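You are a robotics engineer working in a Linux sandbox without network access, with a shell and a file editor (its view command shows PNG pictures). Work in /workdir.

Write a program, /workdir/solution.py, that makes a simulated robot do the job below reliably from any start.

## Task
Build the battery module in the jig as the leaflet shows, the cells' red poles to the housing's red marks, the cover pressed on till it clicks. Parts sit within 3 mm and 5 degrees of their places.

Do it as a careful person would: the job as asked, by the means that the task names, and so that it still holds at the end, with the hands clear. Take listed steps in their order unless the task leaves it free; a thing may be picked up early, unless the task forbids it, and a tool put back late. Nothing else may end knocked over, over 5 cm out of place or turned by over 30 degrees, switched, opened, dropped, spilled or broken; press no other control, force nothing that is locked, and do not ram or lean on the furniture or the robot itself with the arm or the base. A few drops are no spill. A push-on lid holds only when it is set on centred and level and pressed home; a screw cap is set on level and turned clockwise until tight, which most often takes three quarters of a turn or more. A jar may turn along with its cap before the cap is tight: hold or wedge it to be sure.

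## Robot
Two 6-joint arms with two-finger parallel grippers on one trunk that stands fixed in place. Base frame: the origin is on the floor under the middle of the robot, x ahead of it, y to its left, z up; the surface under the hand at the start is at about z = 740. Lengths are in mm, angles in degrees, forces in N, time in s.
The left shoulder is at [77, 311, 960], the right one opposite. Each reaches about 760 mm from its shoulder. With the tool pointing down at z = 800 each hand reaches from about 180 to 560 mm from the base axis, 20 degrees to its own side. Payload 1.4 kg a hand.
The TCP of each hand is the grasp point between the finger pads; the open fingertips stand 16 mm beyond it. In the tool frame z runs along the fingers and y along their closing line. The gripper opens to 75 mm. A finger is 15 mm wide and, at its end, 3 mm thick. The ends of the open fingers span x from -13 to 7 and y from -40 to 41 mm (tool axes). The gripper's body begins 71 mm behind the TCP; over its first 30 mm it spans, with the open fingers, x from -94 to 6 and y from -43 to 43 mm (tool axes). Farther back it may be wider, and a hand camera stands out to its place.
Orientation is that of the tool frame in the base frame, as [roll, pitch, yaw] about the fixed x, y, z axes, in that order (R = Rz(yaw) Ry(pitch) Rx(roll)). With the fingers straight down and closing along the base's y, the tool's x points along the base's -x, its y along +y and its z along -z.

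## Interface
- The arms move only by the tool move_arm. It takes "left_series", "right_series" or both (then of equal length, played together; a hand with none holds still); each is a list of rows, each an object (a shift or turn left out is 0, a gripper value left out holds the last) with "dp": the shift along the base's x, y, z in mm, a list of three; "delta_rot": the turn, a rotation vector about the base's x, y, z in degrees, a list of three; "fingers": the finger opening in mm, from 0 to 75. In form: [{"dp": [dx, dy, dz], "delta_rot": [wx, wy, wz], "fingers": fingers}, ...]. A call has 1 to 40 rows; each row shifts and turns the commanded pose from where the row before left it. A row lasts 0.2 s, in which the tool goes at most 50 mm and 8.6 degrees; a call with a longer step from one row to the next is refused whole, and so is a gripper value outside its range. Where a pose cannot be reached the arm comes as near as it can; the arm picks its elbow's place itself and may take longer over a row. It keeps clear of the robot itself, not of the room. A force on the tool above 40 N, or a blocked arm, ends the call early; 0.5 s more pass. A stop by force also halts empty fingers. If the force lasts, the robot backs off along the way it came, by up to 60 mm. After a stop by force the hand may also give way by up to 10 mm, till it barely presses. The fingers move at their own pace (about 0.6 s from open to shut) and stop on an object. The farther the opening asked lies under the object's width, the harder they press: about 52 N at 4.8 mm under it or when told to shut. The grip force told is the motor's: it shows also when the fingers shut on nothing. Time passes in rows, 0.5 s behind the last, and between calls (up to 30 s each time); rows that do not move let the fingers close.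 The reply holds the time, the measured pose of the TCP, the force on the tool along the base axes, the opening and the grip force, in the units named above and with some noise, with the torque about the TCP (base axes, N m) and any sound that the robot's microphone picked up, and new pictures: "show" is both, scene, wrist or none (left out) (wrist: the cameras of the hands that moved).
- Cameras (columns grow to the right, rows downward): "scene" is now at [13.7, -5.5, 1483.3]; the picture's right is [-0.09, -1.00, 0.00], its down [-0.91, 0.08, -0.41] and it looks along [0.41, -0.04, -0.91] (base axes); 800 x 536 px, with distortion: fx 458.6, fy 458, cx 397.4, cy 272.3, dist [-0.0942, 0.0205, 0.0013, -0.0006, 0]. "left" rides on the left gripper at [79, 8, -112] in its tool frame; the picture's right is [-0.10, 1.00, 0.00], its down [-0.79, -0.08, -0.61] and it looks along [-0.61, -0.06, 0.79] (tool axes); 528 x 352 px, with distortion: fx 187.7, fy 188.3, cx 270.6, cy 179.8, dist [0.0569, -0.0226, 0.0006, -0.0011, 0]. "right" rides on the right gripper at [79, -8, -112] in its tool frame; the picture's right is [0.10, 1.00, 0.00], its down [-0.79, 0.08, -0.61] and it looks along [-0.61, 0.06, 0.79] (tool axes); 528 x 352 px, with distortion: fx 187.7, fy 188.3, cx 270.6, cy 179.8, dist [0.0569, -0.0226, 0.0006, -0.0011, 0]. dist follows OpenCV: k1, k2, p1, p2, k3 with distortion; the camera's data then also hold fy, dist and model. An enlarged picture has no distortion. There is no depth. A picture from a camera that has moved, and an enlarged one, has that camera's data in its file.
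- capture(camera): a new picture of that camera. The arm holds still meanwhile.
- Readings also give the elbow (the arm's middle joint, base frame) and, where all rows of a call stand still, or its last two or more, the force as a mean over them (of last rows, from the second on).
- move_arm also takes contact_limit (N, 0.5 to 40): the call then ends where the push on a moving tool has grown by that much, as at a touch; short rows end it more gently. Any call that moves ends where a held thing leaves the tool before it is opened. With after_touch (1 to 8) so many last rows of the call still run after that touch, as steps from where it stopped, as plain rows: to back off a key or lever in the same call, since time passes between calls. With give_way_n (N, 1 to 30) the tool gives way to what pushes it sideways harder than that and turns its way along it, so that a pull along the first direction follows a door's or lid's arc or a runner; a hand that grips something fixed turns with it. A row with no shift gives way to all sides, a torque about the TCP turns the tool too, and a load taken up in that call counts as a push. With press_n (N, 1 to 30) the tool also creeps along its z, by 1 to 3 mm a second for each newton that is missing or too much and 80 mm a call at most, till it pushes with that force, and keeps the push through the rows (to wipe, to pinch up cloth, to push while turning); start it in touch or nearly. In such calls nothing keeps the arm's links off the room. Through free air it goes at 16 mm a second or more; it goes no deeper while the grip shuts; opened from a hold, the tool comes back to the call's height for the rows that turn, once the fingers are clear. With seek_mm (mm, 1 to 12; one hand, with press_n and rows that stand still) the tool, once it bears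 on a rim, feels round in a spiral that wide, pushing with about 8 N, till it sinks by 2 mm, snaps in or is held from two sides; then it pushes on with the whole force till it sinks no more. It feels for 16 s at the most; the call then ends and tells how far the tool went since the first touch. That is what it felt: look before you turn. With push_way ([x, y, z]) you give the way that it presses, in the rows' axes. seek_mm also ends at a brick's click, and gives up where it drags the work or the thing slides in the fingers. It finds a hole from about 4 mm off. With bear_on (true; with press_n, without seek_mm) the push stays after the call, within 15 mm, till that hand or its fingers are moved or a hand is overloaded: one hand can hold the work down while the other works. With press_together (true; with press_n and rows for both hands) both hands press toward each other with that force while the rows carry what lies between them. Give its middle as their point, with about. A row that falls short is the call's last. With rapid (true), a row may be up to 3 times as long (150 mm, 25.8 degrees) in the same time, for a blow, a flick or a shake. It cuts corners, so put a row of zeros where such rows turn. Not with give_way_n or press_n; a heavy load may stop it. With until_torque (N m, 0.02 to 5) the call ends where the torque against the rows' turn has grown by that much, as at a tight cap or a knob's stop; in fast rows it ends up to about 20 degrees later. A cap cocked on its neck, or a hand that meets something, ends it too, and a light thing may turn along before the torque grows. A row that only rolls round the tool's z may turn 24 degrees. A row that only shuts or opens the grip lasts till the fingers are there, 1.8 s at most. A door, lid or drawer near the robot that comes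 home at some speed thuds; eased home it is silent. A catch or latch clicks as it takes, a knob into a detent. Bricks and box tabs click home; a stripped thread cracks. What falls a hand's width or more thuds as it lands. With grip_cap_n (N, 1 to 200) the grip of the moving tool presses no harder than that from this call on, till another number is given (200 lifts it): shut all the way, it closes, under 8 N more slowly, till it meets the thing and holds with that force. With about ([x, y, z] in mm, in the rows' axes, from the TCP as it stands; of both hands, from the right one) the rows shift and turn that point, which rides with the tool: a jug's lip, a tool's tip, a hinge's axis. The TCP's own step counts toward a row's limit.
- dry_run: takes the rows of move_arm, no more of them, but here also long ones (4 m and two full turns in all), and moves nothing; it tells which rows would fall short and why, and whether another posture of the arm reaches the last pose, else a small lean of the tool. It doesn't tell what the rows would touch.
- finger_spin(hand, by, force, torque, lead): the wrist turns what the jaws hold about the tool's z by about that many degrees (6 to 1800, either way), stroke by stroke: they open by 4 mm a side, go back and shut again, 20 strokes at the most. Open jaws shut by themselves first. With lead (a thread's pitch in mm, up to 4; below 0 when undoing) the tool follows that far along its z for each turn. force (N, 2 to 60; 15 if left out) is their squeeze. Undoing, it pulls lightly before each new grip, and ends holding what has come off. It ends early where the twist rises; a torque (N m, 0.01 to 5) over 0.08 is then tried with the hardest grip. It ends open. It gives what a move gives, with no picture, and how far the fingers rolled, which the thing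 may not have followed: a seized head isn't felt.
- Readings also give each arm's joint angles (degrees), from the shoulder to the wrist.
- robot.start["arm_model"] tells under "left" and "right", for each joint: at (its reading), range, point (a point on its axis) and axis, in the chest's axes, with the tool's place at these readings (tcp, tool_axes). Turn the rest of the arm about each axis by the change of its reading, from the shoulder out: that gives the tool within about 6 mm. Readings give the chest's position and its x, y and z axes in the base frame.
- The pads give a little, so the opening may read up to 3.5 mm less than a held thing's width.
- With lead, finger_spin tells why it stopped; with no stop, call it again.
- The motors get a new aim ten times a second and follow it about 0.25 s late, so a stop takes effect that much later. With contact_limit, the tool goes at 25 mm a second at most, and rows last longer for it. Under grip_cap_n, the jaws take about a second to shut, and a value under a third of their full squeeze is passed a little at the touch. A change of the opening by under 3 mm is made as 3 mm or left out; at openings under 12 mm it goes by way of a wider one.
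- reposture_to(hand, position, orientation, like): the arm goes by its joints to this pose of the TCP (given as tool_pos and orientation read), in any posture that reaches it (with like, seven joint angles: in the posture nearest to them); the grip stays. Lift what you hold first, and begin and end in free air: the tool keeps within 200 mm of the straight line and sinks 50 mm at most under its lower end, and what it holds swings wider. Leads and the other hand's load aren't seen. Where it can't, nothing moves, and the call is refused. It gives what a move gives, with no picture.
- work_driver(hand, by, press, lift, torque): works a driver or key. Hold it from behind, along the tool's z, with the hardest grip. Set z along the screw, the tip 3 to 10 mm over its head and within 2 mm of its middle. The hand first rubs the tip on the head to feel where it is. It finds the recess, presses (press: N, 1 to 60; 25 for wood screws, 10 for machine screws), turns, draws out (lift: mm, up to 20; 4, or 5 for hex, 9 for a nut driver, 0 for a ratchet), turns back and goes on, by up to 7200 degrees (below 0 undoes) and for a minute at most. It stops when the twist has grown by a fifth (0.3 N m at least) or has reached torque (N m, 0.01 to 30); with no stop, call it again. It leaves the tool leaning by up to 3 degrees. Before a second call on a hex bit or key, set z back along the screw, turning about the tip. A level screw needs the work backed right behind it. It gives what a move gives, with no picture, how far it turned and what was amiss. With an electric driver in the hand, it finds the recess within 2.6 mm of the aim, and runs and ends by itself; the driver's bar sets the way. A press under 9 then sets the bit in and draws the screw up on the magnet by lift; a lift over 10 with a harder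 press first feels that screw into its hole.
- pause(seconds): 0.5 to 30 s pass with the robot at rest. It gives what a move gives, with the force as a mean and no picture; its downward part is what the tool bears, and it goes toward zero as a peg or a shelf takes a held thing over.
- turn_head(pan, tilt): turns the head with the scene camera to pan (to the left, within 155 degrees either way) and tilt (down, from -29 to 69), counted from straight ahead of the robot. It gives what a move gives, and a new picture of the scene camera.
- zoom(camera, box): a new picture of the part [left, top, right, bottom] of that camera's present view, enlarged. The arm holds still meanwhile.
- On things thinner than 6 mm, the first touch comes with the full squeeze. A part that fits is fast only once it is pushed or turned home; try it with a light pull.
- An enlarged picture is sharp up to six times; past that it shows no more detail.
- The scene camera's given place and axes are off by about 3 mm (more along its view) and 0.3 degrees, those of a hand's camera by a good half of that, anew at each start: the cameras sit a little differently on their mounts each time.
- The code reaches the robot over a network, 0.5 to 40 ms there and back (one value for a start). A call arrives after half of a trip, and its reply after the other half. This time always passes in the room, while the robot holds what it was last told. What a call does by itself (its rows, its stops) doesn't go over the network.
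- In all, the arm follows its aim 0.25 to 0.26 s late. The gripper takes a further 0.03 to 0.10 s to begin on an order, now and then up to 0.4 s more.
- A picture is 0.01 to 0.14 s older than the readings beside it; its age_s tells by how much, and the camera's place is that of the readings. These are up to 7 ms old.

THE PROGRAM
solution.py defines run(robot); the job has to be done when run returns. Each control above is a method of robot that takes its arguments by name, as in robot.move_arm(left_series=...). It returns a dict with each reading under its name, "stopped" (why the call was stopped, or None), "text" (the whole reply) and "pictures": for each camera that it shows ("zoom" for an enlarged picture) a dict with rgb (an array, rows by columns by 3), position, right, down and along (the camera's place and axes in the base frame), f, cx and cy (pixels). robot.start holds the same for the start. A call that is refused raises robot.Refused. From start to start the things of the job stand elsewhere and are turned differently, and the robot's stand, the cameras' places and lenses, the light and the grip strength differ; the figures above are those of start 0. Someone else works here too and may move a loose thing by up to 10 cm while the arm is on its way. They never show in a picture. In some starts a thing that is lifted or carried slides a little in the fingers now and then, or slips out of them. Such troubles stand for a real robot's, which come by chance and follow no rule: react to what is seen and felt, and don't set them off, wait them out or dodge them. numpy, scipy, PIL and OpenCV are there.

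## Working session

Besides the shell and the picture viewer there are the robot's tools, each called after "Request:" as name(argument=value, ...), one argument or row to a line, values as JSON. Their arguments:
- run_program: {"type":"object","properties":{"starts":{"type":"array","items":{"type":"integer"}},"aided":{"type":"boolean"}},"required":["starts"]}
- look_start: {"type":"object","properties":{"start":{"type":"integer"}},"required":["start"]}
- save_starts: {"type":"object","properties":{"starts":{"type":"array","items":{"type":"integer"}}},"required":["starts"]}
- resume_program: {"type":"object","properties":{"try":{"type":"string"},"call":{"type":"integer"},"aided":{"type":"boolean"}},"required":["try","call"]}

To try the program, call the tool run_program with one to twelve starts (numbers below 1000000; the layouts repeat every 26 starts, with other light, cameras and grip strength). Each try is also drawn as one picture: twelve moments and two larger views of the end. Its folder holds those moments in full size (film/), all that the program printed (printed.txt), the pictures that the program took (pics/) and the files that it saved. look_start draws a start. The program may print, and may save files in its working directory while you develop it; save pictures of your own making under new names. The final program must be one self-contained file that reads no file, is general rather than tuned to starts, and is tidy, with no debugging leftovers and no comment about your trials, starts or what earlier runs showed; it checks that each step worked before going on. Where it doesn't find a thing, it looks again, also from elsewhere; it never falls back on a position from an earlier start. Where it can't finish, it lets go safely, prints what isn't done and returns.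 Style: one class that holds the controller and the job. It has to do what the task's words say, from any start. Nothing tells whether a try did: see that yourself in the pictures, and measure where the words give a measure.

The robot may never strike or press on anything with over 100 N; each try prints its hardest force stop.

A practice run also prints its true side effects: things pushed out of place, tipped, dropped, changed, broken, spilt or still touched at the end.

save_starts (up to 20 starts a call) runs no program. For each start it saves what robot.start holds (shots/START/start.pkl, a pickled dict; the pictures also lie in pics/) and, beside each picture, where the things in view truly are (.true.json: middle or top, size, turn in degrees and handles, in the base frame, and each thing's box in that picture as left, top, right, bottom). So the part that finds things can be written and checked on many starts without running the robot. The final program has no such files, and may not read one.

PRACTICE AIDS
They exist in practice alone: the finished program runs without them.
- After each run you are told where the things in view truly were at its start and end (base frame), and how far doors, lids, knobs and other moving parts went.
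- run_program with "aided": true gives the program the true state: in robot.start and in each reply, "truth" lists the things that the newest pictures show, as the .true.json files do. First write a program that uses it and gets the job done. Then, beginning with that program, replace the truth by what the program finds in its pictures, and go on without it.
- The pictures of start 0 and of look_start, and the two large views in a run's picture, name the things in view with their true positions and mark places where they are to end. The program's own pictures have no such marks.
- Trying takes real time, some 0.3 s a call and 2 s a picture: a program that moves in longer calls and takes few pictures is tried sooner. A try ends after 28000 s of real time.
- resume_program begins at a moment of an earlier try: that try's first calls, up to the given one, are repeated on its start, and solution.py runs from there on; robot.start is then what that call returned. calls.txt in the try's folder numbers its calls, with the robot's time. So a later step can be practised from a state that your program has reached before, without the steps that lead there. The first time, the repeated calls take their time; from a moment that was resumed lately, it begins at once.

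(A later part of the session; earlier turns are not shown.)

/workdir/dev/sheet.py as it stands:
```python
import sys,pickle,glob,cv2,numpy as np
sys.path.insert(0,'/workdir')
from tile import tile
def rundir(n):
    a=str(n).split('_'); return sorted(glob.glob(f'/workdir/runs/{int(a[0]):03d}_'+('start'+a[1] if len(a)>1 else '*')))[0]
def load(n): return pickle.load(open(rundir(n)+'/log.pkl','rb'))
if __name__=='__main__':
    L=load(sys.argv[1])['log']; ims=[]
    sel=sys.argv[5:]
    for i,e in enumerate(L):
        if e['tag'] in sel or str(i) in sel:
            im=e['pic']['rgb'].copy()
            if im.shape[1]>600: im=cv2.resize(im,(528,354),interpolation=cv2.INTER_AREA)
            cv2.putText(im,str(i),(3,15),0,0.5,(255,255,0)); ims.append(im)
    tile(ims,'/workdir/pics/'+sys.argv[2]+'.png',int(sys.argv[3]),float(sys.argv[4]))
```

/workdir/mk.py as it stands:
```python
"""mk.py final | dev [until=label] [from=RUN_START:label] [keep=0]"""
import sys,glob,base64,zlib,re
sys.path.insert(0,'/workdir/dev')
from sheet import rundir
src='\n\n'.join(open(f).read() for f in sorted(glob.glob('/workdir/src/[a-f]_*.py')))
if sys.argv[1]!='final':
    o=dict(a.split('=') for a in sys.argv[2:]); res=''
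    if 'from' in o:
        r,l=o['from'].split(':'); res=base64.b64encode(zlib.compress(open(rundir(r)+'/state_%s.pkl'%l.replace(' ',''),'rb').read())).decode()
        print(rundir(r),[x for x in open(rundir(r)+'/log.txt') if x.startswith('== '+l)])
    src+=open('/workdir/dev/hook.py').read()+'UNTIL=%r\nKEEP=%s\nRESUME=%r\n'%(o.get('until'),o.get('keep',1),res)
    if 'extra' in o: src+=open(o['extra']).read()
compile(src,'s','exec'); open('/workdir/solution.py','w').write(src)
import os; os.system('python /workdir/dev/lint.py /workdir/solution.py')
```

```bash
cd /workdir && python mk.py dev && wc -l src/*.py && cat src/f_job.py
```

```text
unused tilt_of
  154 src/a_geom.py
  127 src/b_models.py
  370 src/c_vision.py
  137 src/d_arm.py
   62 src/e_plan.py
  513 src/f_job.py
 1363 total
# ------------------------------------------------------------------------------------ the job

class Setback(Exception):
    """A step didn't go as planned; it may be tried again."""


class ModuleBuilder:
    PARK = tool_pose((240, -470, 920), -10, 10)
    HEAD_TILT = 52
    CLEAR_Z = BENCH_Z + 135
    ATTEMPTS = 3
    OFFSETS = ((0, 0), (0, 0), (0.8, 0.6), (-0.8, -0.6), (0.8, -0.6), (-0.8, 0.6))

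    def __init__(self, robot):
        self.robot = robot
        self.reply = robot.start
        self.lenses = dict(robot.start["pictures"])
        self.things = []
        self.fixtures = []
        self.placed = {}
        self.housing = None
        self.clicked = False
        self.arms = {side: self.new_arm(side) for side in SIDES}
        self.take_readings(robot.start)
        for arm in self.arms.values():
            arm.aim = arm.read
            arm.camera.pose = inverse(arm.read) @ camera_pose(self.lenses[arm.side])

    @staticmethod
    def new_arm(side):
        tool = body_of("tool")
        hand = [body_of(name, MODELS[name], parent=tool) for name in ("finger +", "finger -", "palm")]
        return Record(side=side, tool=tool, hand=hand, camera=body_of(side, parent=tool), held=None,
                      sightings=[], parked=False)

    # ---- moving

    def take_readings(self, reply):
        self.reply = reply
        self.clicked |= bool(re.search(r"heard:.*(snap|click)", reply.get("text", "")))
        for side, arm in self.arms.items():
            turn = Rotation.from_euler("xyz", reply[side + "_orientation"], degrees=True)
            arm.read = pose_of(reply[side + "_tool_pos"], turn.as_rotvec(degrees=True))
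            arm.tool.pose = true_pose(arm)
            arm.opening = reply[side + "_width"]
            arm.hand[0].pose, arm.hand[1].pose = at(y=arm.opening / 2), at(y=-arm.opening / 2)

    def send(self, arm, aims, fingers=None, **options):
        """Takes the arm's command through these poses, one to a row."""
        arm.parked = False
        for first in range(0, len(aims), 40):
            rows = []
            for aim in aims[first:first + 40]:
                step, arm.aim = difference(aim, arm.aim), aim
                rows.append({"dp": step[:3].tolist(), "delta_rot": step[3:].tolist()})
            if fingers is not None:
                rows[0]["fingers"] = float(np.clip(fingers, 0, 75))
            self.take_readings(self.robot.move_arm(**{arm.side + "_series": rows}, **options))
            if self.reply["stopped"] or "out of reach" in self.reply["text"]:
                arm.aim = arm.read
            if arm.held and arm.opening < max(1, arm.grip.width - 5):
                self.forget(arm.held)
                arm.held = None
                raise Setback(f"the part slipped out of the fingers {self.reply['stopped']}")
            if self.reply["stopped"]:
                raise Setback(f"the {arm.side} arm stopped: {self.reply['stopped']}")

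    @staticmethod
    def aim_for(arm, pose):
        return tool_at(arm.side, joints_for(arm, within_reach(arm, pose)))

    def follow(self, arm, aims, pace, **options):
        rows = []
        for aim in aims:
            rows += line(rows[-1] if rows else arm.aim, aim, pace)
        self.send(arm, rows, **options)

    def glide(self, arm, pose, pace=8.0, **options):
        """Moves the tool in a straight line."""
        self.follow(arm, [self.aim_for(arm, p) for p in line(arm.tool.pose, pose, 25)], pace, **options)

    def set_fingers(self, arm, opening, **options):
        self.send(arm, [arm.aim] * 2, opening, **options)

    @staticmethod
    def strain(arm):
        """How much farther than in free air the tool is from its command: a measure of how hard it is pushed."""
        return difference(arm.read, arm.aim)

    def note_lag(self, arm, share=1.0):
        """Takes what the tool lags behind its command, in free air, as the zero of the strain."""
        arm.aim = moved(arm.aim, share * self.strain(arm))

    def nudge(self, arm, step, pivot=None):
        """Shifts the command, and turns it about a point."""
        lever = at(*(np.zeros(3) if pivot is None else pivot - arm.tool.pose[:3, 3]) + arm.aim[:3, 3])
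        self.follow(arm, [lever @ pose_of(step[:3], step[3:]) @ inverse(lever) @ arm.aim], 3)

    def travel(self, arm, goal, fingers=None):
        """Goes up, across above everything on the bench, keeping away from the leaflet at its back, and down."""
        start = arm.tool.pose
        load = apply(arm.held.pose, arm.held.model.points) if arm.held else np.zeros((0, 3))
        bulk = np.vstack([hand_points(np.eye(4), 75), load])
        first, last = (within_reach(arm, raised(p, max(0, self.CLEAR_Z - apply(p, bulk)[:, 2].min())))
                       for p in (start, goal))
        back = self.housing.pose[0, 3] + 50 if self.housing else np.inf
        corners = np.array([first[:3, 3], first[:3, 3], last[:3, 3], last[:3, 3]])
        if abs(first[1, 3] - last[1, 3]) > 110:
            corners[1:3, 0] = np.minimum(corners[1:3, 0], back)
        gone = np.r_[0, np.cumsum(np.linalg.norm(np.diff(corners, axis=0), axis=1) + 1e-3)]
        postures = joints_of(arm.side, first), joints_of(arm.side, last)
        count = int(max(gone[-1] / 25, np.abs(postures[1] - postures[0]).max() / 6)) + 2
        across = [tool_at(arm.side, joints) for joints in np.linspace(*postures, count)]
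        for pose, far in zip(across, np.linspace(0, gone[-1], count)):
            pose[:3, 3] = [np.interp(far, gone, column) for column in corners.T]
        poses = line(start, first, 20) + across[1:] + line(last, goal, 20)
        self.follow(arm, [self.aim_for(arm, pose) for pose in poses], 35, fingers=fingers)
        self.note_lag(arm)

    def park(self, *arms):
        for arm in arms:
            if not arm.parked:
                self.travel(arm, mirrored(arm.side, self.PARK), 75)
                arm.parked = True

    # ---- looking

    def scene(self):
        return self.things + [body for arm in self.arms.values() for body in arm.hand]

    def turn_head(self, pan, tilt):
        reply = self.robot.turn_head(pan=pan, tilt=tilt)
        self.take_readings(reply)
        self.lenses["scene"] = reply["pictures"]["scene"]

    def head(self):
        return body_of("scene", pose=camera_pose(self.lenses["scene"]))

    def zoom(self, camera, point, radius):
        """An enlarged picture that reaches radius mm to either side of a point."""
        lens = self.lenses[camera.name]
        size = np.array(lens["rgb"].shape[1::-1])
        seen = apply(inverse(world(camera)), point)
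        depth = max(seen[2], 40)
        flat = np.clip(seen[:2] / depth, -1.3, 1.3)
        bulge = 1 + lens["dist"][0] * (flat @ flat) + lens["dist"][1] * (flat @ flat) ** 2
        half = size * min(0.5, radius / depth * lens["f"] / size[0])
        middle = np.clip(flat * bulge * lens["f"] + (lens["cx"], lens["cy"]), half, size - half)
        reply = self.robot.zoom(camera=camera.name, box=np.r_[middle - half, middle + half].tolist())
        return view_of(reply["pictures"]["zoom"], camera)

    def calibrate(self, arm):
        """Finds how the hand's camera sits on its mount, from the fingers that it sees."""
        view = self.zoom(arm.camera, arm.tool.pose[:3, 3], 95)
        refine([view], arm.hand[:2], arm.hand[:2], [loose(arm.camera, 1.5, 0.1)])

    def overview(self):
        return [self.zoom(self.head(), (520, y, BENCH_Z), 360) for y in (230, -230)]

    def search(self, name, views, count):
        """Up to count things of a kind, besides those already known."""
        kind, fits = KINDS[name], []
        turns = [at(yaw=wrap(yaw, kind.period)) for yaw in range(0, kind.period, 15)]
        for view in views:
            scale = view.f / 900
            reach = scale * (8 + 0.3 * np.ptp(MODELS[name].points, axis=0).max())
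            for pixel in seeds(view, self.scene(), kind.colour, kind.patch * scale):
                fits.append(fit_at_seed(view, name, pixel, kind.colour, reach, turns, self.scene(), self.fixtures))
        found = []
        for body in sorted(fits, key=lambda fit: -fit.score):
            apart = all(np.linalg.norm(middle_of(body) - middle_of(other)) > 14 for other in found)
            if body.score > 0.15 and apart and len(found) < count:
                self.things.append(body)
                if self.confirm(body):
                    found.append(body)
                else:
                    self.forget(body)
        return found

    def forget(self, body):
        self.things = [thing for thing in self.things if thing is not body]

    def confirm(self, body):
        """Takes a close look from the head at a thing that stands on its own; tells whether it is there."""
        view = self.zoom(self.head(), middle_of(body), 150)
        unknowns = [loose(body, (2, 0.3, 0.1), (2, 0.1, 0.2)) if body.parent else loose(body, (5, 5, 0.1), (0.1, 0.1, 8))]
        snap(view, [body], self.scene(), unknowns, 12)
        refine([view], [body], self.scene(), unknowns)
        return body.support > 0.4 and body.shown >= 10

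    def near(self, point, distance):
        return [body for body in self.standing() if np.linalg.norm(corners_of(body) - point, axis=1).min() < distance]

    def standing(self):
        return [body for body in self.things if all(body is not arm.held for arm in self.arms.values())]

    def look(self, arm, point, doubt, target=None, from_head=False):
        """Finds where the tool truly is, which may be doubt mm off, by the things round a point.
        The target, or the part in the hand, is found anew as well."""
        views = [self.zoom(arm.camera, point, 85 + 4 * doubt)]
        scene, bodies = self.scene(), self.near(point, 130 + 4 * doubt)
        scale = views[0].f / np.linalg.norm(point - world(arm.camera)[:3, 3])
        unknowns = [loose(arm.tool, doubt / 2, doubt / 4)]
        if bodies:
            snap(views[0], bodies, scene, unknowns, 1.6 * doubt * scale, np.array([-1, 0, 1]) * doubt / 4)
        if bodies and doubt > 4:
            refine(views, bodies, scene, unknowns, (20, 12))
        if from_head:
            views.append(self.zoom(self.head(), point, 125))
            unknowns.append(loose(views[1].camera, 2, 0.2))
        part = arm.held or target
        others = [body for body in bodies if body is not part]
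        unknowns += [self.play_of(body) for body in others if body not in self.fixtures]
        if arm.held:
            slide = doubt / 6
            unknowns.append(loose(part, (slide, 0.5, slide), (0.8, slide, 0.8), centred(part.pose, arm.grip)))
        elif target:
            unknowns.append(loose(part, np.array([0.3, 0.3, 0.15]) * doubt, np.array([0.03, 0.03, 0.4]) * doubt))
        if part:
            refit(views, others + [part], scene, unknowns, (3 + 0.4 * doubt) * scale)
        elif others:
            refine(views, others, scene, unknowns)
        note_sighting(arm)

    def play_of(self, body):
        """How far a thing that stands by may turn out to be from where it was last seen."""
        if body is self.housing:
            return loose(body, (0.15, 0.15, 0.01), (0.01, 0.01, 0.1))
        if body.parent is self.housing:
            mean = moved(body.pose, 0.15 * difference(body.place, body.pose))
            return loose(body, (0.2, 0.2, 0.02), (0.3 if body.name == "cell" else 0.05, 0.05, 0.2), mean)
        if body.parent:
            return loose(body, (0.7, 0.1, 0.02), (0.7, 0.02, 0.05))
        return loose(body, (0.5, 0.5, 0.05), (0.05, 0.05, 0.7))

    def survey(self):
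        self.park(*self.arms.values())
        self.turn_head(0, self.HEAD_TILT)
        for arm in self.arms.values():
            self.calibrate(arm)
        views = self.overview()
        for name, kind in KINDS.items():
            if name == "separator":
                continue
            for body in self.search(name, views, kind.count):
                if name in ("full jig", "tray", "full rack"):
                    self.fixtures.append(body)
                if name == "full jig":
                    body.model = MODELS["jig"]
                    self.housing = body_of("housing", MODELS["housing"], body.pose)
                    self.things.append(self.housing)
                if name == "full rack":
                    body.model = MODELS["rack"]
                    self.things += [body_of("separator", MODELS["separator"], at(y=k * RACK_PITCH), body) for k in (-1, 0, 1)]

    # ---- planning

    def grip_merit(self, part, pose, grip):
        """How much room, in the joints and round the hand, a grip on a part with this pose leaves; below 0, none."""
        arm, tool = self.arms[grip.side], pose @ grip.pose
        margin = min(reach_margin(arm, tool), reach_margin(arm, raised(tool, 25)) + 3, 15)
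        if margin < 0:
            return margin
        others = [body for body in self.things if body is not part and body.name not in ("tray", "full rack")]
        points = hand_points(tool, grip.width + KINDS[part.name].spare)
        room = 1.5 * (clearance(points[points[:, 2] > BENCH_Z + 15], others) - 3)
        return min(margin, room) - 0.02 * abs(joints_of(arm.side, tool)[4])

    def best_grip(self, part, pose, grips):
        turns = range(0, 360, 15) if KINDS[part.name].period < 180 else [0]
        options = [(self.grip_merit(part, pose @ at(yaw=turn), grip) - 0.1 * k, pose @ at(yaw=turn), grip)
                   for k, grip in enumerate(grips) for turn in turns]
        return max(options, key=lambda option: option[0])

    def plan_ferry(self, part, step):
        """A grip and a free spot with which the part can be set down so that its step's grip can take it."""
        grips = [(self.grip_merit(part, world(part), grip), grip) for grip in KINDS[part.name].ferry]
        others = [body for body in self.things if body is not part]
        best = (0, None, None)
        for x, y, yaw in product((-140, -175), (0, -50, 50), range(0, 360, 30)):
            spot = at(*apply(self.housing.pose, (x, y, 0))[:2], BENCH_Z, yaw)
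            if any(np.linalg.norm(corners_of(body)[:, :2] - spot[:2, 3], axis=1).min() < 60 for body in others):
                continue
            onward = self.best_grip(part, spot, step.grips)[0]
            for merit, grip in grips:
                if min(merit, onward) > best[0]:
                    merit = min(merit, onward, self.grip_merit(part, spot, grip))
                    merit -= 0.01 * abs(wrap(yaw - yaw_of(world(part))))
                    if merit > best[0]:
                        best = (merit, grip, spot)
        return best

    # ---- handling

    def pick(self, part, grip):
        arm = self.arms[grip.side]
        self.park(*(other for other in self.arms.values() if other is not arm))
        tips = apply(world(part) @ grip.pose, (0, 0, FINGER_TIP))
        above = corners_of(part)[:, 2].max() - tips[2] + 8
        self.travel(arm, raised(world(part) @ grip.pose, above + 25), grip.width + KINDS[part.name].spare)
        target = None if part.parent else part
        self.look(arm, middle_of(part), 14, target, from_head=True)
        for _ in range(10):
            if (part.parent or part).support < 0.45:
                raise Setback(f"the {part.name} is no longer where it was seen")
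            error = difference(within_reach(arm, world(part) @ grip.pose), arm.tool.pose)
            print("   approach", error)
            height, aside = -error[2], np.linalg.norm(error[:2])
            if height > 12:
                self.note_lag(arm)
            if (abs(height) < 1.5 or (height < 4 and self.strain(arm)[2] > 3)) and aside < 2.5:
                break
            keep = above if height > above + 10 or (height > above - 5 and aside > 3) else 5 * (height > 12)
            self.nudge(arm, np.r_[error[:2] * 0.75, keep - height, error[3:] * (height > 12)])
            self.look(arm, middle_of(part), 4, target)
        in_hand = inverse(arm.tool.pose) @ world(part)
        self.set_fingers(arm, 0)
        if not grip.width - 4.5 < arm.opening < grip.width + 2.5:
            raise Setback(f"the fingers didn't close on the {part.name}")
        arm.origin = world(part), part.parent
        arm.held, arm.grip, part.parent, part.pose = part, grip, arm.tool, centred(in_hand, grip)
        self.glide(arm, raised(arm.tool.pose, 25), 5)
        self.look(arm, middle_of(part), 8)
        return arm

    def let_go(self, arm, opening):
        part, arm.held = arm.held, None
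        attach(part, None)
        self.follow(arm, [raised(arm.read, 1.5)], 5)
        self.set_fingers(arm, opening)
        self.follow(arm, [raised(arm.aim, 20)], 4)
        self.glide(arm, raised(arm.tool.pose, 20), fingers=60 if opening < 60 else 75)

    def put_down(self, arm, spot, rack=None):
        """Sets the held part on the bench, or into a slot of the rack."""
        part = arm.held
        gate, slack, leeway = (14, 1.2, 1) if rack else (0, 5, 8)
        self.deliver(arm, step_of(part.name, part.name, inverse(self.housing.pose) @ spot, [], gate,
                                  release=KINDS[part.name].spare, slack=slack, leeway=leeway))
        part.pose = spot
        attach(part, rack)

    def place_of(self, step):
        """Where a part belongs, going by where the parts that it fits onto truly are."""
        nominal = self.housing.pose @ step.place
        shifts = [difference(world(self.placed[s.label]) @ inverse(s.place) @ step.place, nominal)
                  for s in STEPS if s.label in step.on]
        return moved(nominal, np.mean(shifts, axis=0) * (1, 1, 0, 0, 0, 1)) if shifts else nominal

    def deliver(self, arm, step):
        """Carries the held part to a step's place, lowers it in and lets go."""
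        part, place = arm.held, self.place_of(step)
        for k, (x, y, z) in enumerate(step.entry):
            pose = moved(place, np.r_[self.housing.pose[:3, :3] @ (x, y, z + step.gate), 0, 0, 0]) @ inverse(part.pose)
            (self.glide if k else self.travel)(arm, pose)
            self.look(arm, (middle_of(part) + place[:3, 3]) / 2, 5 if k else 12, from_head=True)
        for k, offset in enumerate(self.OFFSETS):
            if self.lower(arm, step, offset, 5 + k):
                break
            self.follow(arm, [raised(arm.read, 12), raised(arm.read, 9)], 3)
            self.note_lag(arm)
            self.watch(arm)
        else:
            raise Setback(f"the {part.name} doesn't go into its place")
        self.let_go(arm, arm.grip.width + step.release)

    def insert(self, arm, step):
        part, self.clicked = arm.held, False
        self.deliver(arm, step)
        place = self.place_of(step)
        part.pose = moved(part.pose, difference(place, part.pose) * (0, 0, bool(step.drop), 1, 1, 0))
        self.look(arm, middle_of(part), 6, part, from_head=True)
        print("   placed", difference(part.pose, place), part.support)
        attach(part, self.housing)
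        self.placed[step.label], part.place = part, step.place
        part.pose = moved(part.pose, difference(part.place, part.pose) * (0, 0, 1, 1, 1, 0))
        if step.name == "cover" and not self.clicked:
            self.press_home(arm, part)

    def watch(self, arm):
        self.look(arm, (world(arm.held)[:3, 3] + middle_of(arm.held)) / 2, 3, from_head=True)

    def lower(self, arm, step, offset, push):
        """Steers the held part down into its place, a look to each small step; tells whether it got there.
        The command goes at most push mm beyond what the part meets."""
        part, blocked = arm.held, 0
        length = np.abs(part.model.points[:, :2]).max()
        for _ in range(45):
            error = difference(at(*offset) @ self.place_of(step), world(part))
            height, over = -error[2], -error[2] - step.gate
            if over > 2:
                self.note_lag(arm, 0.6)
            strain, before = self.strain(arm), arm.read[2, 3]
            print("   lower", error, "over %.1f strain" % over, strain, self.reply[arm.side + "_ft_force"])
            if height < step.drop + step.leeway + 0.25 * push and (step.drop or strain[2] > 2):
                return True
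            if blocked > 4:
                return False
            level = moved(arm.tool.pose, np.r_[error[:2], 0, error[3:]])
            error[3:] = difference(within_reach(arm, level), arm.tool.pose)[3:]
            off = np.abs(error[:2]).max() + 0.7 * length * np.radians(abs(error[5]))
            if over > 2:
                sink = max(1.5, 0.35 * over)
            else:
                sink = np.clip(height - step.drop, 2.5, 2.5 if over > -3 else 7) / max(1, off / step.slack) ** 2
            shift = (1.2 if blocked else 0.75) * error[:2]
            if over < 2:
                shift = np.clip(shift, strain[:2] - 6, strain[:2] + 6)
            turn = 0.7 * error[3:] if over > 8 else np.clip(0.6 * error[3:], -0.5, 0.5) * (np.abs(error[3:]) > (0.8, 0.8, 0.3))
            self.nudge(arm, np.r_[shift, -min(max(sink, 1), push - strain[2]), turn], world(part)[:3, 3])
            if blocked == 3:
                self.wiggle(arm)
            blocked = blocked + 1 if self.strain(arm)[2] > 3.5 and arm.read[2, 3] > before - 1 else 0
            self.watch(arm)
        return False

    def wiggle(self, arm):
        """Takes the command round in a spiral, out and back, so that a part that stands on a rim slips in."""
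        turns = np.linspace(0, 1, 37)[1:]
        circle = 5 * np.sin(np.pi * turns) * np.exp(6j * np.pi * turns)
        self.send(arm, [at(z.real, z.imag) @ arm.aim for z in circle])

    def press_home(self, arm, cover):
        """Presses on the middle of the cover with the closed fingers till it clicks."""
        top = apply(world(cover), (4, 0, cover.model.points[:, 2].max()))
        yaw = np.degrees(np.arctan2(*(top - SHOULDER)[1::-1]))
        touch = tool_pose(top, yaw, 24) @ at(x=-6, z=-FINGER_TIP)
        self.glide(arm, raised(touch, 22), fingers=0)
        for _ in range(8):
            self.look(arm, top, 5, from_head=True)
            error = difference(touch, arm.tool.pose)
            if error[2] > -7 and np.linalg.norm(error[:2]) < 1.5:
                break
            self.nudge(arm, np.r_[0.75 * error[:2], 0.6 * (error[2] + 2), 0, 0, 0])
        self.note_lag(arm)
        while not self.clicked and self.reply[arm.side + "_ft_force"][2] < 32 and self.strain(arm)[2] < 35:
            self.follow(arm, [raised(arm.aim, -3)], 1.5)
            print("   press", self.strain(arm), arm.tool.pose[:3, 3] - touch[:3, 3], self.reply[arm.side + "_ft_force"])
        print("clicked", self.clicked, self.reply[arm.side + "_ft_force"])
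        self.follow(arm, [raised(arm.read, 30)], 5)

    def fetch(self, step):
        """Picks up a part for a step, after shifting it within reach if need be."""
        front = apply(self.housing.pose, (-140, 0, 0))
        parts = [body for body in self.loose_parts() if body.name == step.name]
        if not parts:
            raise Setback(f"no {step.name} is in sight")
        part = min(parts, key=lambda body: np.linalg.norm(world(body)[:3, 3] - front))
        merit, pose, grip = self.best_grip(part, world(part), step.grips)
        if merit < 6:
            better, ferry_grip, spot = self.plan_ferry(part, step)
            if ferry_grip and better > merit:
                self.put_down(self.pick(part, ferry_grip), spot)
                merit, pose, grip = self.best_grip(part, world(part), step.grips)
        part.pose = inverse(world(part.parent)) @ pose
        return self.pick(part, grip)

    def loose_parts(self):
        return [body for body in self.standing() if body not in self.fixtures and not rides_on(body, self.housing)]

    def take_stock(self):
        """Makes sure of where the loose parts are, and searches for those that are missing."""
        self.park(*self.arms.values())
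        for body in self.loose_parts():
            if not self.confirm(body):
                self.forget(body)
        views = self.overview()
        for name, kind in KINDS.items():
            missing = kind.count - sum(body.name == name for body in self.things)
            if missing:
                self.search(name, views, missing)

    def free_hands(self):
        """Puts back what a hand still holds."""
        for arm in self.arms.values():
            if arm.held:
                self.put_down(arm, *arm.origin)
            elif not arm.parked:
                self.set_fingers(arm, arm.opening + 6)
                self.glide(arm, raised(arm.tool.pose, 40))

    def do_step(self, step):
        for attempt in range(self.ATTEMPTS):
            try:
                if attempt:
                    self.free_hands()
                    self.take_stock()
                self.insert(self.fetch(step), step)
                return True
            except Setback as setback:
                print(f"{step.label}: {setback}")
        return False

    def build(self):
        self.survey()
        for step in STEPS:
            if not self.do_step(step):
                print("Not done:", ", ".join(s.label for s in STEPS if s.label not in self.placed))
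                break
        self.free_hands()
        self.park(*self.arms.values())


def centred(in_hand, grip):
    """A part's pose in the hand once the closing fingers have squared it up and centred it between them."""
    across = in_hand[:3, :3] @ grip.pose[:3, 1]
    touch = apply(in_hand @ grip.pose, (0, 0, FINGER_TIP - 5))
    squaring = Rotation.align_vectors([(0, 1, 0)], [across])[0].as_rotvec(degrees=True)
    return pose_of(touch * (1, 0, 1), squaring) @ at(*-touch) @ in_hand


def run(robot):
    ModuleBuilder(robot).build()
```

```bash
cd /workdir && cat src/a_geom.py src/b_models.py
```

```text
"""Builds the four-cell battery module in its jig.

The arms' readings are too coarse for these fits, so every grasp and every insertion is steered by
pictures: solid models of the parts are fitted to the edges that the cameras show.
Lengths are in mm and angles in degrees; a pose is a 4 x 4 matrix.
"""
import re
from itertools import product
from types import SimpleNamespace as Record

import cv2
import numpy as np
from scipy.spatial import ConvexHull
from scipy.spatial.transform import Rotation

BENCH_Z = 740.0
UP = np.array([0.0, 0.0, 1.0])


# ---------------------------------------------------------------------------------------- poses

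def unit(v):
    return v / np.maximum(np.linalg.norm(v, axis=-1, keepdims=True), 1e-9)


def pose_of(shift=(0, 0, 0), turn=(0, 0, 0)):
    pose = np.eye(4)
    pose[:3, :3] = Rotation.from_rotvec(np.array(turn, float), degrees=True).as_matrix()
    pose[:3, 3] = shift
    return pose


def at(x=0.0, y=0.0, z=0.0, yaw=0.0):
    return pose_of((x, y, z), (0, 0, yaw))


def inverse(pose):
    return np.linalg.inv(pose)


def apply(pose, points):
    return np.asarray(points, float) @ pose[:3, :3].T + pose[:3, 3]


def turn_of(pose):
    return Rotation.from_matrix(pose[:3, :3]).as_rotvec(degrees=True)


def twist_of(pose):
    return np.r_[pose[:3, 3], turn_of(pose)]


def yaw_of(pose):
    return np.degrees(np.arctan2(-pose[0, 1], pose[1, 1]))


def tilt_of(pose):
    return np.degrees(np.arccos(np.clip(pose[2, 2], -1, 1)))


def wrap(angle, period=360.0):
    return (angle + period / 2) % period - period / 2


def difference(goal, pose):
    """The shift and the turn, along the base's axes, that take pose to goal."""
    return np.r_[goal[:3, 3] - pose[:3, 3], turn_of(goal @ inverse(pose))]


def moved(pose, step):
    out = pose_of(turn=step[3:]) @ pose
    out[:3, 3] = pose[:3, 3] + step[:3]
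    return out


def tool_pose(position, yaw=0.0, tilt=0.0):
    """Fingers down, tilted about their closing line so that they point away from the hand's camera."""
    return at(*position, yaw) @ pose_of(turn=(0, 180 - tilt, 0))


# --------------------------------------------------------------------------------- solid models

def solid(points, colour, holes=()):
    """A convex solid, with upright round holes (x, y, radius). Without a colour it only hides things."""
    points = np.array(points, float)
    hull = ConvexHull(points)
    normals = hull.equations[:, :3]
    edges, sides = [], []
    for i, (corners, others) in enumerate(zip(hull.simplices, hull.neighbors)):
        for k, j in enumerate(others):
            if i < j and normals[i] @ normals[j] < 0.9999:
                edges.append(np.delete(corners, k))
                sides.append((normals[i], normals[j]))
    top, bottom = points[:, 2].max(), points[:, 2].min()
    for (x, y, radius), (z, sign) in product(holes, ((top, 1), (bottom, -1))):
        rim = ring(x, y, radius, z, 40)
        for k, corner in enumerate(rim):
            edges.append((len(points) + k, len(points) + (k + 1) % len(rim)))
            sides.append((sign * UP, unit((x, y, z) - corner)))
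        points = np.vstack([points, rim])
    return Record(points=points, edges=np.array(edges), sides=np.array(sides), holes=holes,
                  planes=np.unique(hull.equations.round(5), axis=0),
                  colour=np.array(colour if colour else [np.nan] * 3, float))


def ring(x, y, radius, z, corners=20):
    angle = np.arange(corners) * 2 * np.pi / corners
    return np.c_[x + radius * np.cos(angle), y + radius * np.sin(angle), np.full(corners, z)]


def post(x, y, profile, colour):
    """An upright round solid; the profile lists (radius, z)."""
    return solid(np.vstack([ring(x, y, radius, z) for radius, z in profile]), colour)


def block(xs, ys, zs, colour, bevel=0.0, holes=()):
    """A box between the given limits; a single number stands for minus and plus that much."""
    limits = np.array([sorted(v) if np.ndim(v) else (-v, v) for v in (xs, ys, zs)], float)
    corners = np.array(list(product(*limits)))
    if bevel:
        inward = np.sign(limits.mean(1) - corners) * bevel
        corners = np.vstack([corners + inward * (1 - axis) for axis in np.eye(3)])
    return solid(corners, colour, holes)


def around(middle, half):
    return middle - half, middle + half


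def model_of(solids):
    first = np.cumsum([0] + [len(s.points) for s in solids])
    return Record(solids=solids, first=first[:-1], points=np.vstack([s.points for s in solids]),
                  edges=np.vstack([s.edges + n for s, n in zip(solids, first)]),
                  sides=np.vstack([s.sides for s in solids]))


def body_of(name, model=None, pose=None, parent=None):
    """A model, or a bare frame, whose pose is counted from its parent's."""
    return Record(identity=object(), name=name, model=model, pose=np.eye(4) if pose is None else pose, parent=parent)


def world(body):
    return np.eye(4) if body is None else world(body.parent) @ body.pose


def attach(body, parent):
    """Lets a body ride on another from now on, or on none, without moving it."""
    body.pose, body.parent = inverse(world(parent)) @ world(body), parent


def rides_on(body, carrier):
    return body is not None and (body is carrier or rides_on(body.parent, carrier))


# ------------------------------------------------------------------------- the things of the job
# A part's origin lies in the middle of its underside, a plate's in the middle of its top face.
# x runs from the module's front (the side with the marks) to its back, y along the row of cells.

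MAT, METAL, DARK, BLACK = (58, 130, 92), (165, 165, 168), (58, 60, 64), (36, 36, 36)
RED, YELLOW, WHITE, BLUE = (185, 38, 38), (205, 190, 20), (205, 205, 195), (32, 92, 175)
GREY, ORANGE, COPPER, GREEN = (172, 176, 180), (225, 108, 28), (130, 62, 28), (25, 100, 55)
GOLD, BEIGE, SLATE, STEEL = (180, 145, 65), (200, 195, 160), (82, 86, 90), (190, 190, 192)
PITCH, POLE_X, PIN_Y, RACK_PITCH = 27.0, 17.0, 36.0, 45.0
CELL_YS = PITCH * np.array([1.5, 0.5, -0.5, -1.5])
SIGNS = (-1, 1)


def plate(half_x, half_y, colour):
    solids = [block(half_x, half_y, (-8, 0), colour, 1.6)]
    for i, j in product(SIGNS, SIGNS):
        x, y = i * (half_x - 8), j * (half_y - 8)
        solids += [post(x, y, [(3.5, 0), (3.5, 0.7), (2.7, 1.5)], (150, 150, 148)),
                   post(x, y, [(1.7, 1.5), (1.7, 1.6)], BLACK)]
    return solids


def jig_solids():
    solids = plate(58, 88, METAL) + [block((-54.7, -44), 34.85, (0, 0.1), YELLOW)]
    for i, j in product(SIGNS, SIGNS):
        solids += [block((i * 18.6, i * 40.3), (j * 59.1, j * 66.4), (0, 11.8), DARK, 1),
                   block((i * 33, i * 40.3), (j * 45, j * 59.1), (0, 11.8), DARK, 1)]
    return solids


def housing_solids():
    solids = [block(28, 52, (0, 4), (22, 22, 24))]
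    end_wall = ((58, 0), (58, 100.3), (55, 101.5), (52, 100.3), (52, 0))
    side_wall = ((32, 0), (32, 43.6), (28.8, 43.6), (27.7, 42.4), (27.7, 0))
    for s in SIGNS:
        solids += [solid([(x, s * y, z) for x in (-27.4, 27.4) for y, z in end_wall], DARK),
                   solid([(s * x, y, z) for y in (-58, 58) for x, z in side_wall], DARK)]
    solids += [block(28, around(k * PITCH, 1.4), (4, 15.5), BLACK) for k in (-1, 0, 1)]
    solids += [block((-32.2, -32), around(y, 5.1), around(31.2, 1.15), (255, 255, 255)) for y in CELL_YS]
    for y in CELL_YS[::2]:
        solids += [block((-32.1, -32), around(y, 8.1), around(31.2, 8.1), (225, 50, 50)),
                   block((-32.2, -32), around(y, 1.15), around(31.2, 5.1), (255, 255, 255))]
    return solids


def rack_solids():
    return plate(40, 70, METAL) + [block(22, around(k * RACK_PITCH + s * 5.25, 3), (0, 14.2), BLACK, 1.3)
                                   for k in (-1, 0, 1) for s in SIGNS]


def separator_solids(y=0.0):
    return [block(26.8, around(y, 1.8), (0, 57.8), BEIGE)]


def tray_solids():
    return plate(52, 115, SLATE) + [block(around(22.2, 5.5), around(48.75, 38.5), (0, 7), (28, 28, 28))]


def cell_solids():
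    solids = [block(27.1, 11, (0, 71.6), BLUE, 0.55), block(26, 10.1, (70, 71.65), METAL),
              post(0, 0, [(4, 71), (4, 71.8)], (120, 120, 115))]
    for x, colour in ((-POLE_X, RED), (POLE_X, BLACK)):
        solids += [block(around(x, 6), 6, (70, 74.4), colour, 0.6),
                   post(x, 0, [(3.5, 73.4), (3.5, 83.6), (2.2, 85)], STEEL)]
    return solids


def frame_solids():
    webs = np.r_[51, (CELL_YS[:, None] + (6.9, -6.9)).ravel(), -51].reshape(-1, 2)
    solids = [block(10.1, 51, (0, 2.9), WHITE)] + [block(23.9, ys, (0, 2.9), WHITE) for ys in webs]
    for s in SIGNS:
        solids += [block((s * 23.9, s * 28), 51, (0, 2.9), WHITE), block((s * 25.1, s * 28), 51, (2.1, 12), WHITE, 0.8),
                   post(0, s * PIN_Y, [(2, 2.9), (2, 8.9), (0.3, 10.6)], WHITE)]
    return solids


def board_solids():
    solids = [block(7.7, 42, (0, 1.2), GREEN, holes=[(0, s * PIN_Y, 2.7) for s in SIGNS]),
              block(6.5, (5, 27), (1.2, 13.3), (225, 225, 225), 0.9), block(4, (7, 25), (13.3, 13.4), BLACK),
              block(4.5, (-12.5, -3.5), (1.2, 2.4), BLACK)]
    return solids + [block(around(s * 4, 1.4), around(-17 - 3.6 * k, 0.9), (1.2, 2), GOLD if k % 2 else BLACK)
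                     for s in SIGNS for k in range(4)]


def bar_solids():
    return [block(6.7, 20.4, (0, 2.7), COPPER, holes=[(0, s * PITCH / 2, 4.3) for s in SIGNS]),
            block(6.8, 5.5, (2.9, 18), ORANGE, 2)]


def pillar_solids(colour):
    return [post(0, 0, [(6.8, 0), (6.8, 31.5), (5, 33.3)], colour), post(0, 0, [(4, 33.3), (4, 33.6)], GOLD),
            post(0, 0, [(2, 33.3), (2, 33.7)], BLACK)]


def cover_solids():
    holes = [(-POLE_X, y, 9.1) for y in CELL_YS[[0, 3]]]
    solids = [block(32, 61.5, (58, 61), GREY, holes=holes), block(around(4.1, 10), 23, (61, 74), GREY, 1.9),
              block((-32.1, -32), (-10.1, 46), (11.75, 47.8), (225, 232, 225)),
              solid([(x, y, z) for x in (-32.2, -32) for y, z in ((-46.7, 18.3), (-21.6, 18.3), (-34.2, 41.4))], BLACK)]
    for s, hole, colour in zip((1, -1), holes, (RED, BLACK)):
        solids += [block((s * 29, s * 32), 61.5, (0, 58), GREY), block(29, (s * 58.5, s * 61.5), (47.7, 58), GREY),
                   solid(np.vstack([ring(*hole[:2], 12.6, z) for z in (61, 61.1)]), colour, [hole])]
    return solids + [block(around(4.1 + 3.5 * k, 0.9), 18, (74, 74.1), BLACK) for k in (-1.5, -0.5, 0.5, 1.5)]


def finger_solids(side):
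    """A finger in the tool's frame, from sections: z, least and greatest x, inner and outer y."""
    sections = [(14.6, -6, 6.1, 0, 2.4), (-15.6, -28, 9.2, -0.1, 5.6), (-30, -34.7, 8.6, -0.4, 11.7),
                (-52, -59.3, 8, 1.9, 22.3), (-75, -94, 8, 1.9, 25)]
    return [solid([(x, side * y, z) for z, *limits in sections[k:k + 2] for x in limits[:2] for y in limits[2:]],
                  (45, 45, 45) if k < 3 else None) for k in range(4)]


def palm_solids():
    """The gripper's body, the wrist, the camera's bracket and the camera."""
    return [block((-94, 6), 45, (-101, -71), None), post(-44, 0, [(38, -200), (38, -101)], None),
            block((-10, 75), 15, (-140, -118), None), block((72, 108), 24, (-142, -108), None)]


MODELS = {name: model_of(solids) for name, solids in {
    "jig": jig_solids(), "housing": housing_solids(), "full jig": jig_solids() + housing_solids(),
    "rack": rack_solids(), "tray": tray_solids(), "cell": cell_solids(),
    "full rack": sum((separator_solids(k * RACK_PITCH) for k in (-1, 0, 1)), rack_solids()),
    "separator": separator_solids(), "frame": frame_solids(), "board": board_solids(),
    "bar": bar_solids(), "red pillar": pillar_solids(RED), "black pillar": pillar_solids(BLACK),
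    "cover": cover_solids(), "finger +": finger_solids(1), "finger -": finger_solids(-1), "palm": palm_solids(),
}.items()}
```

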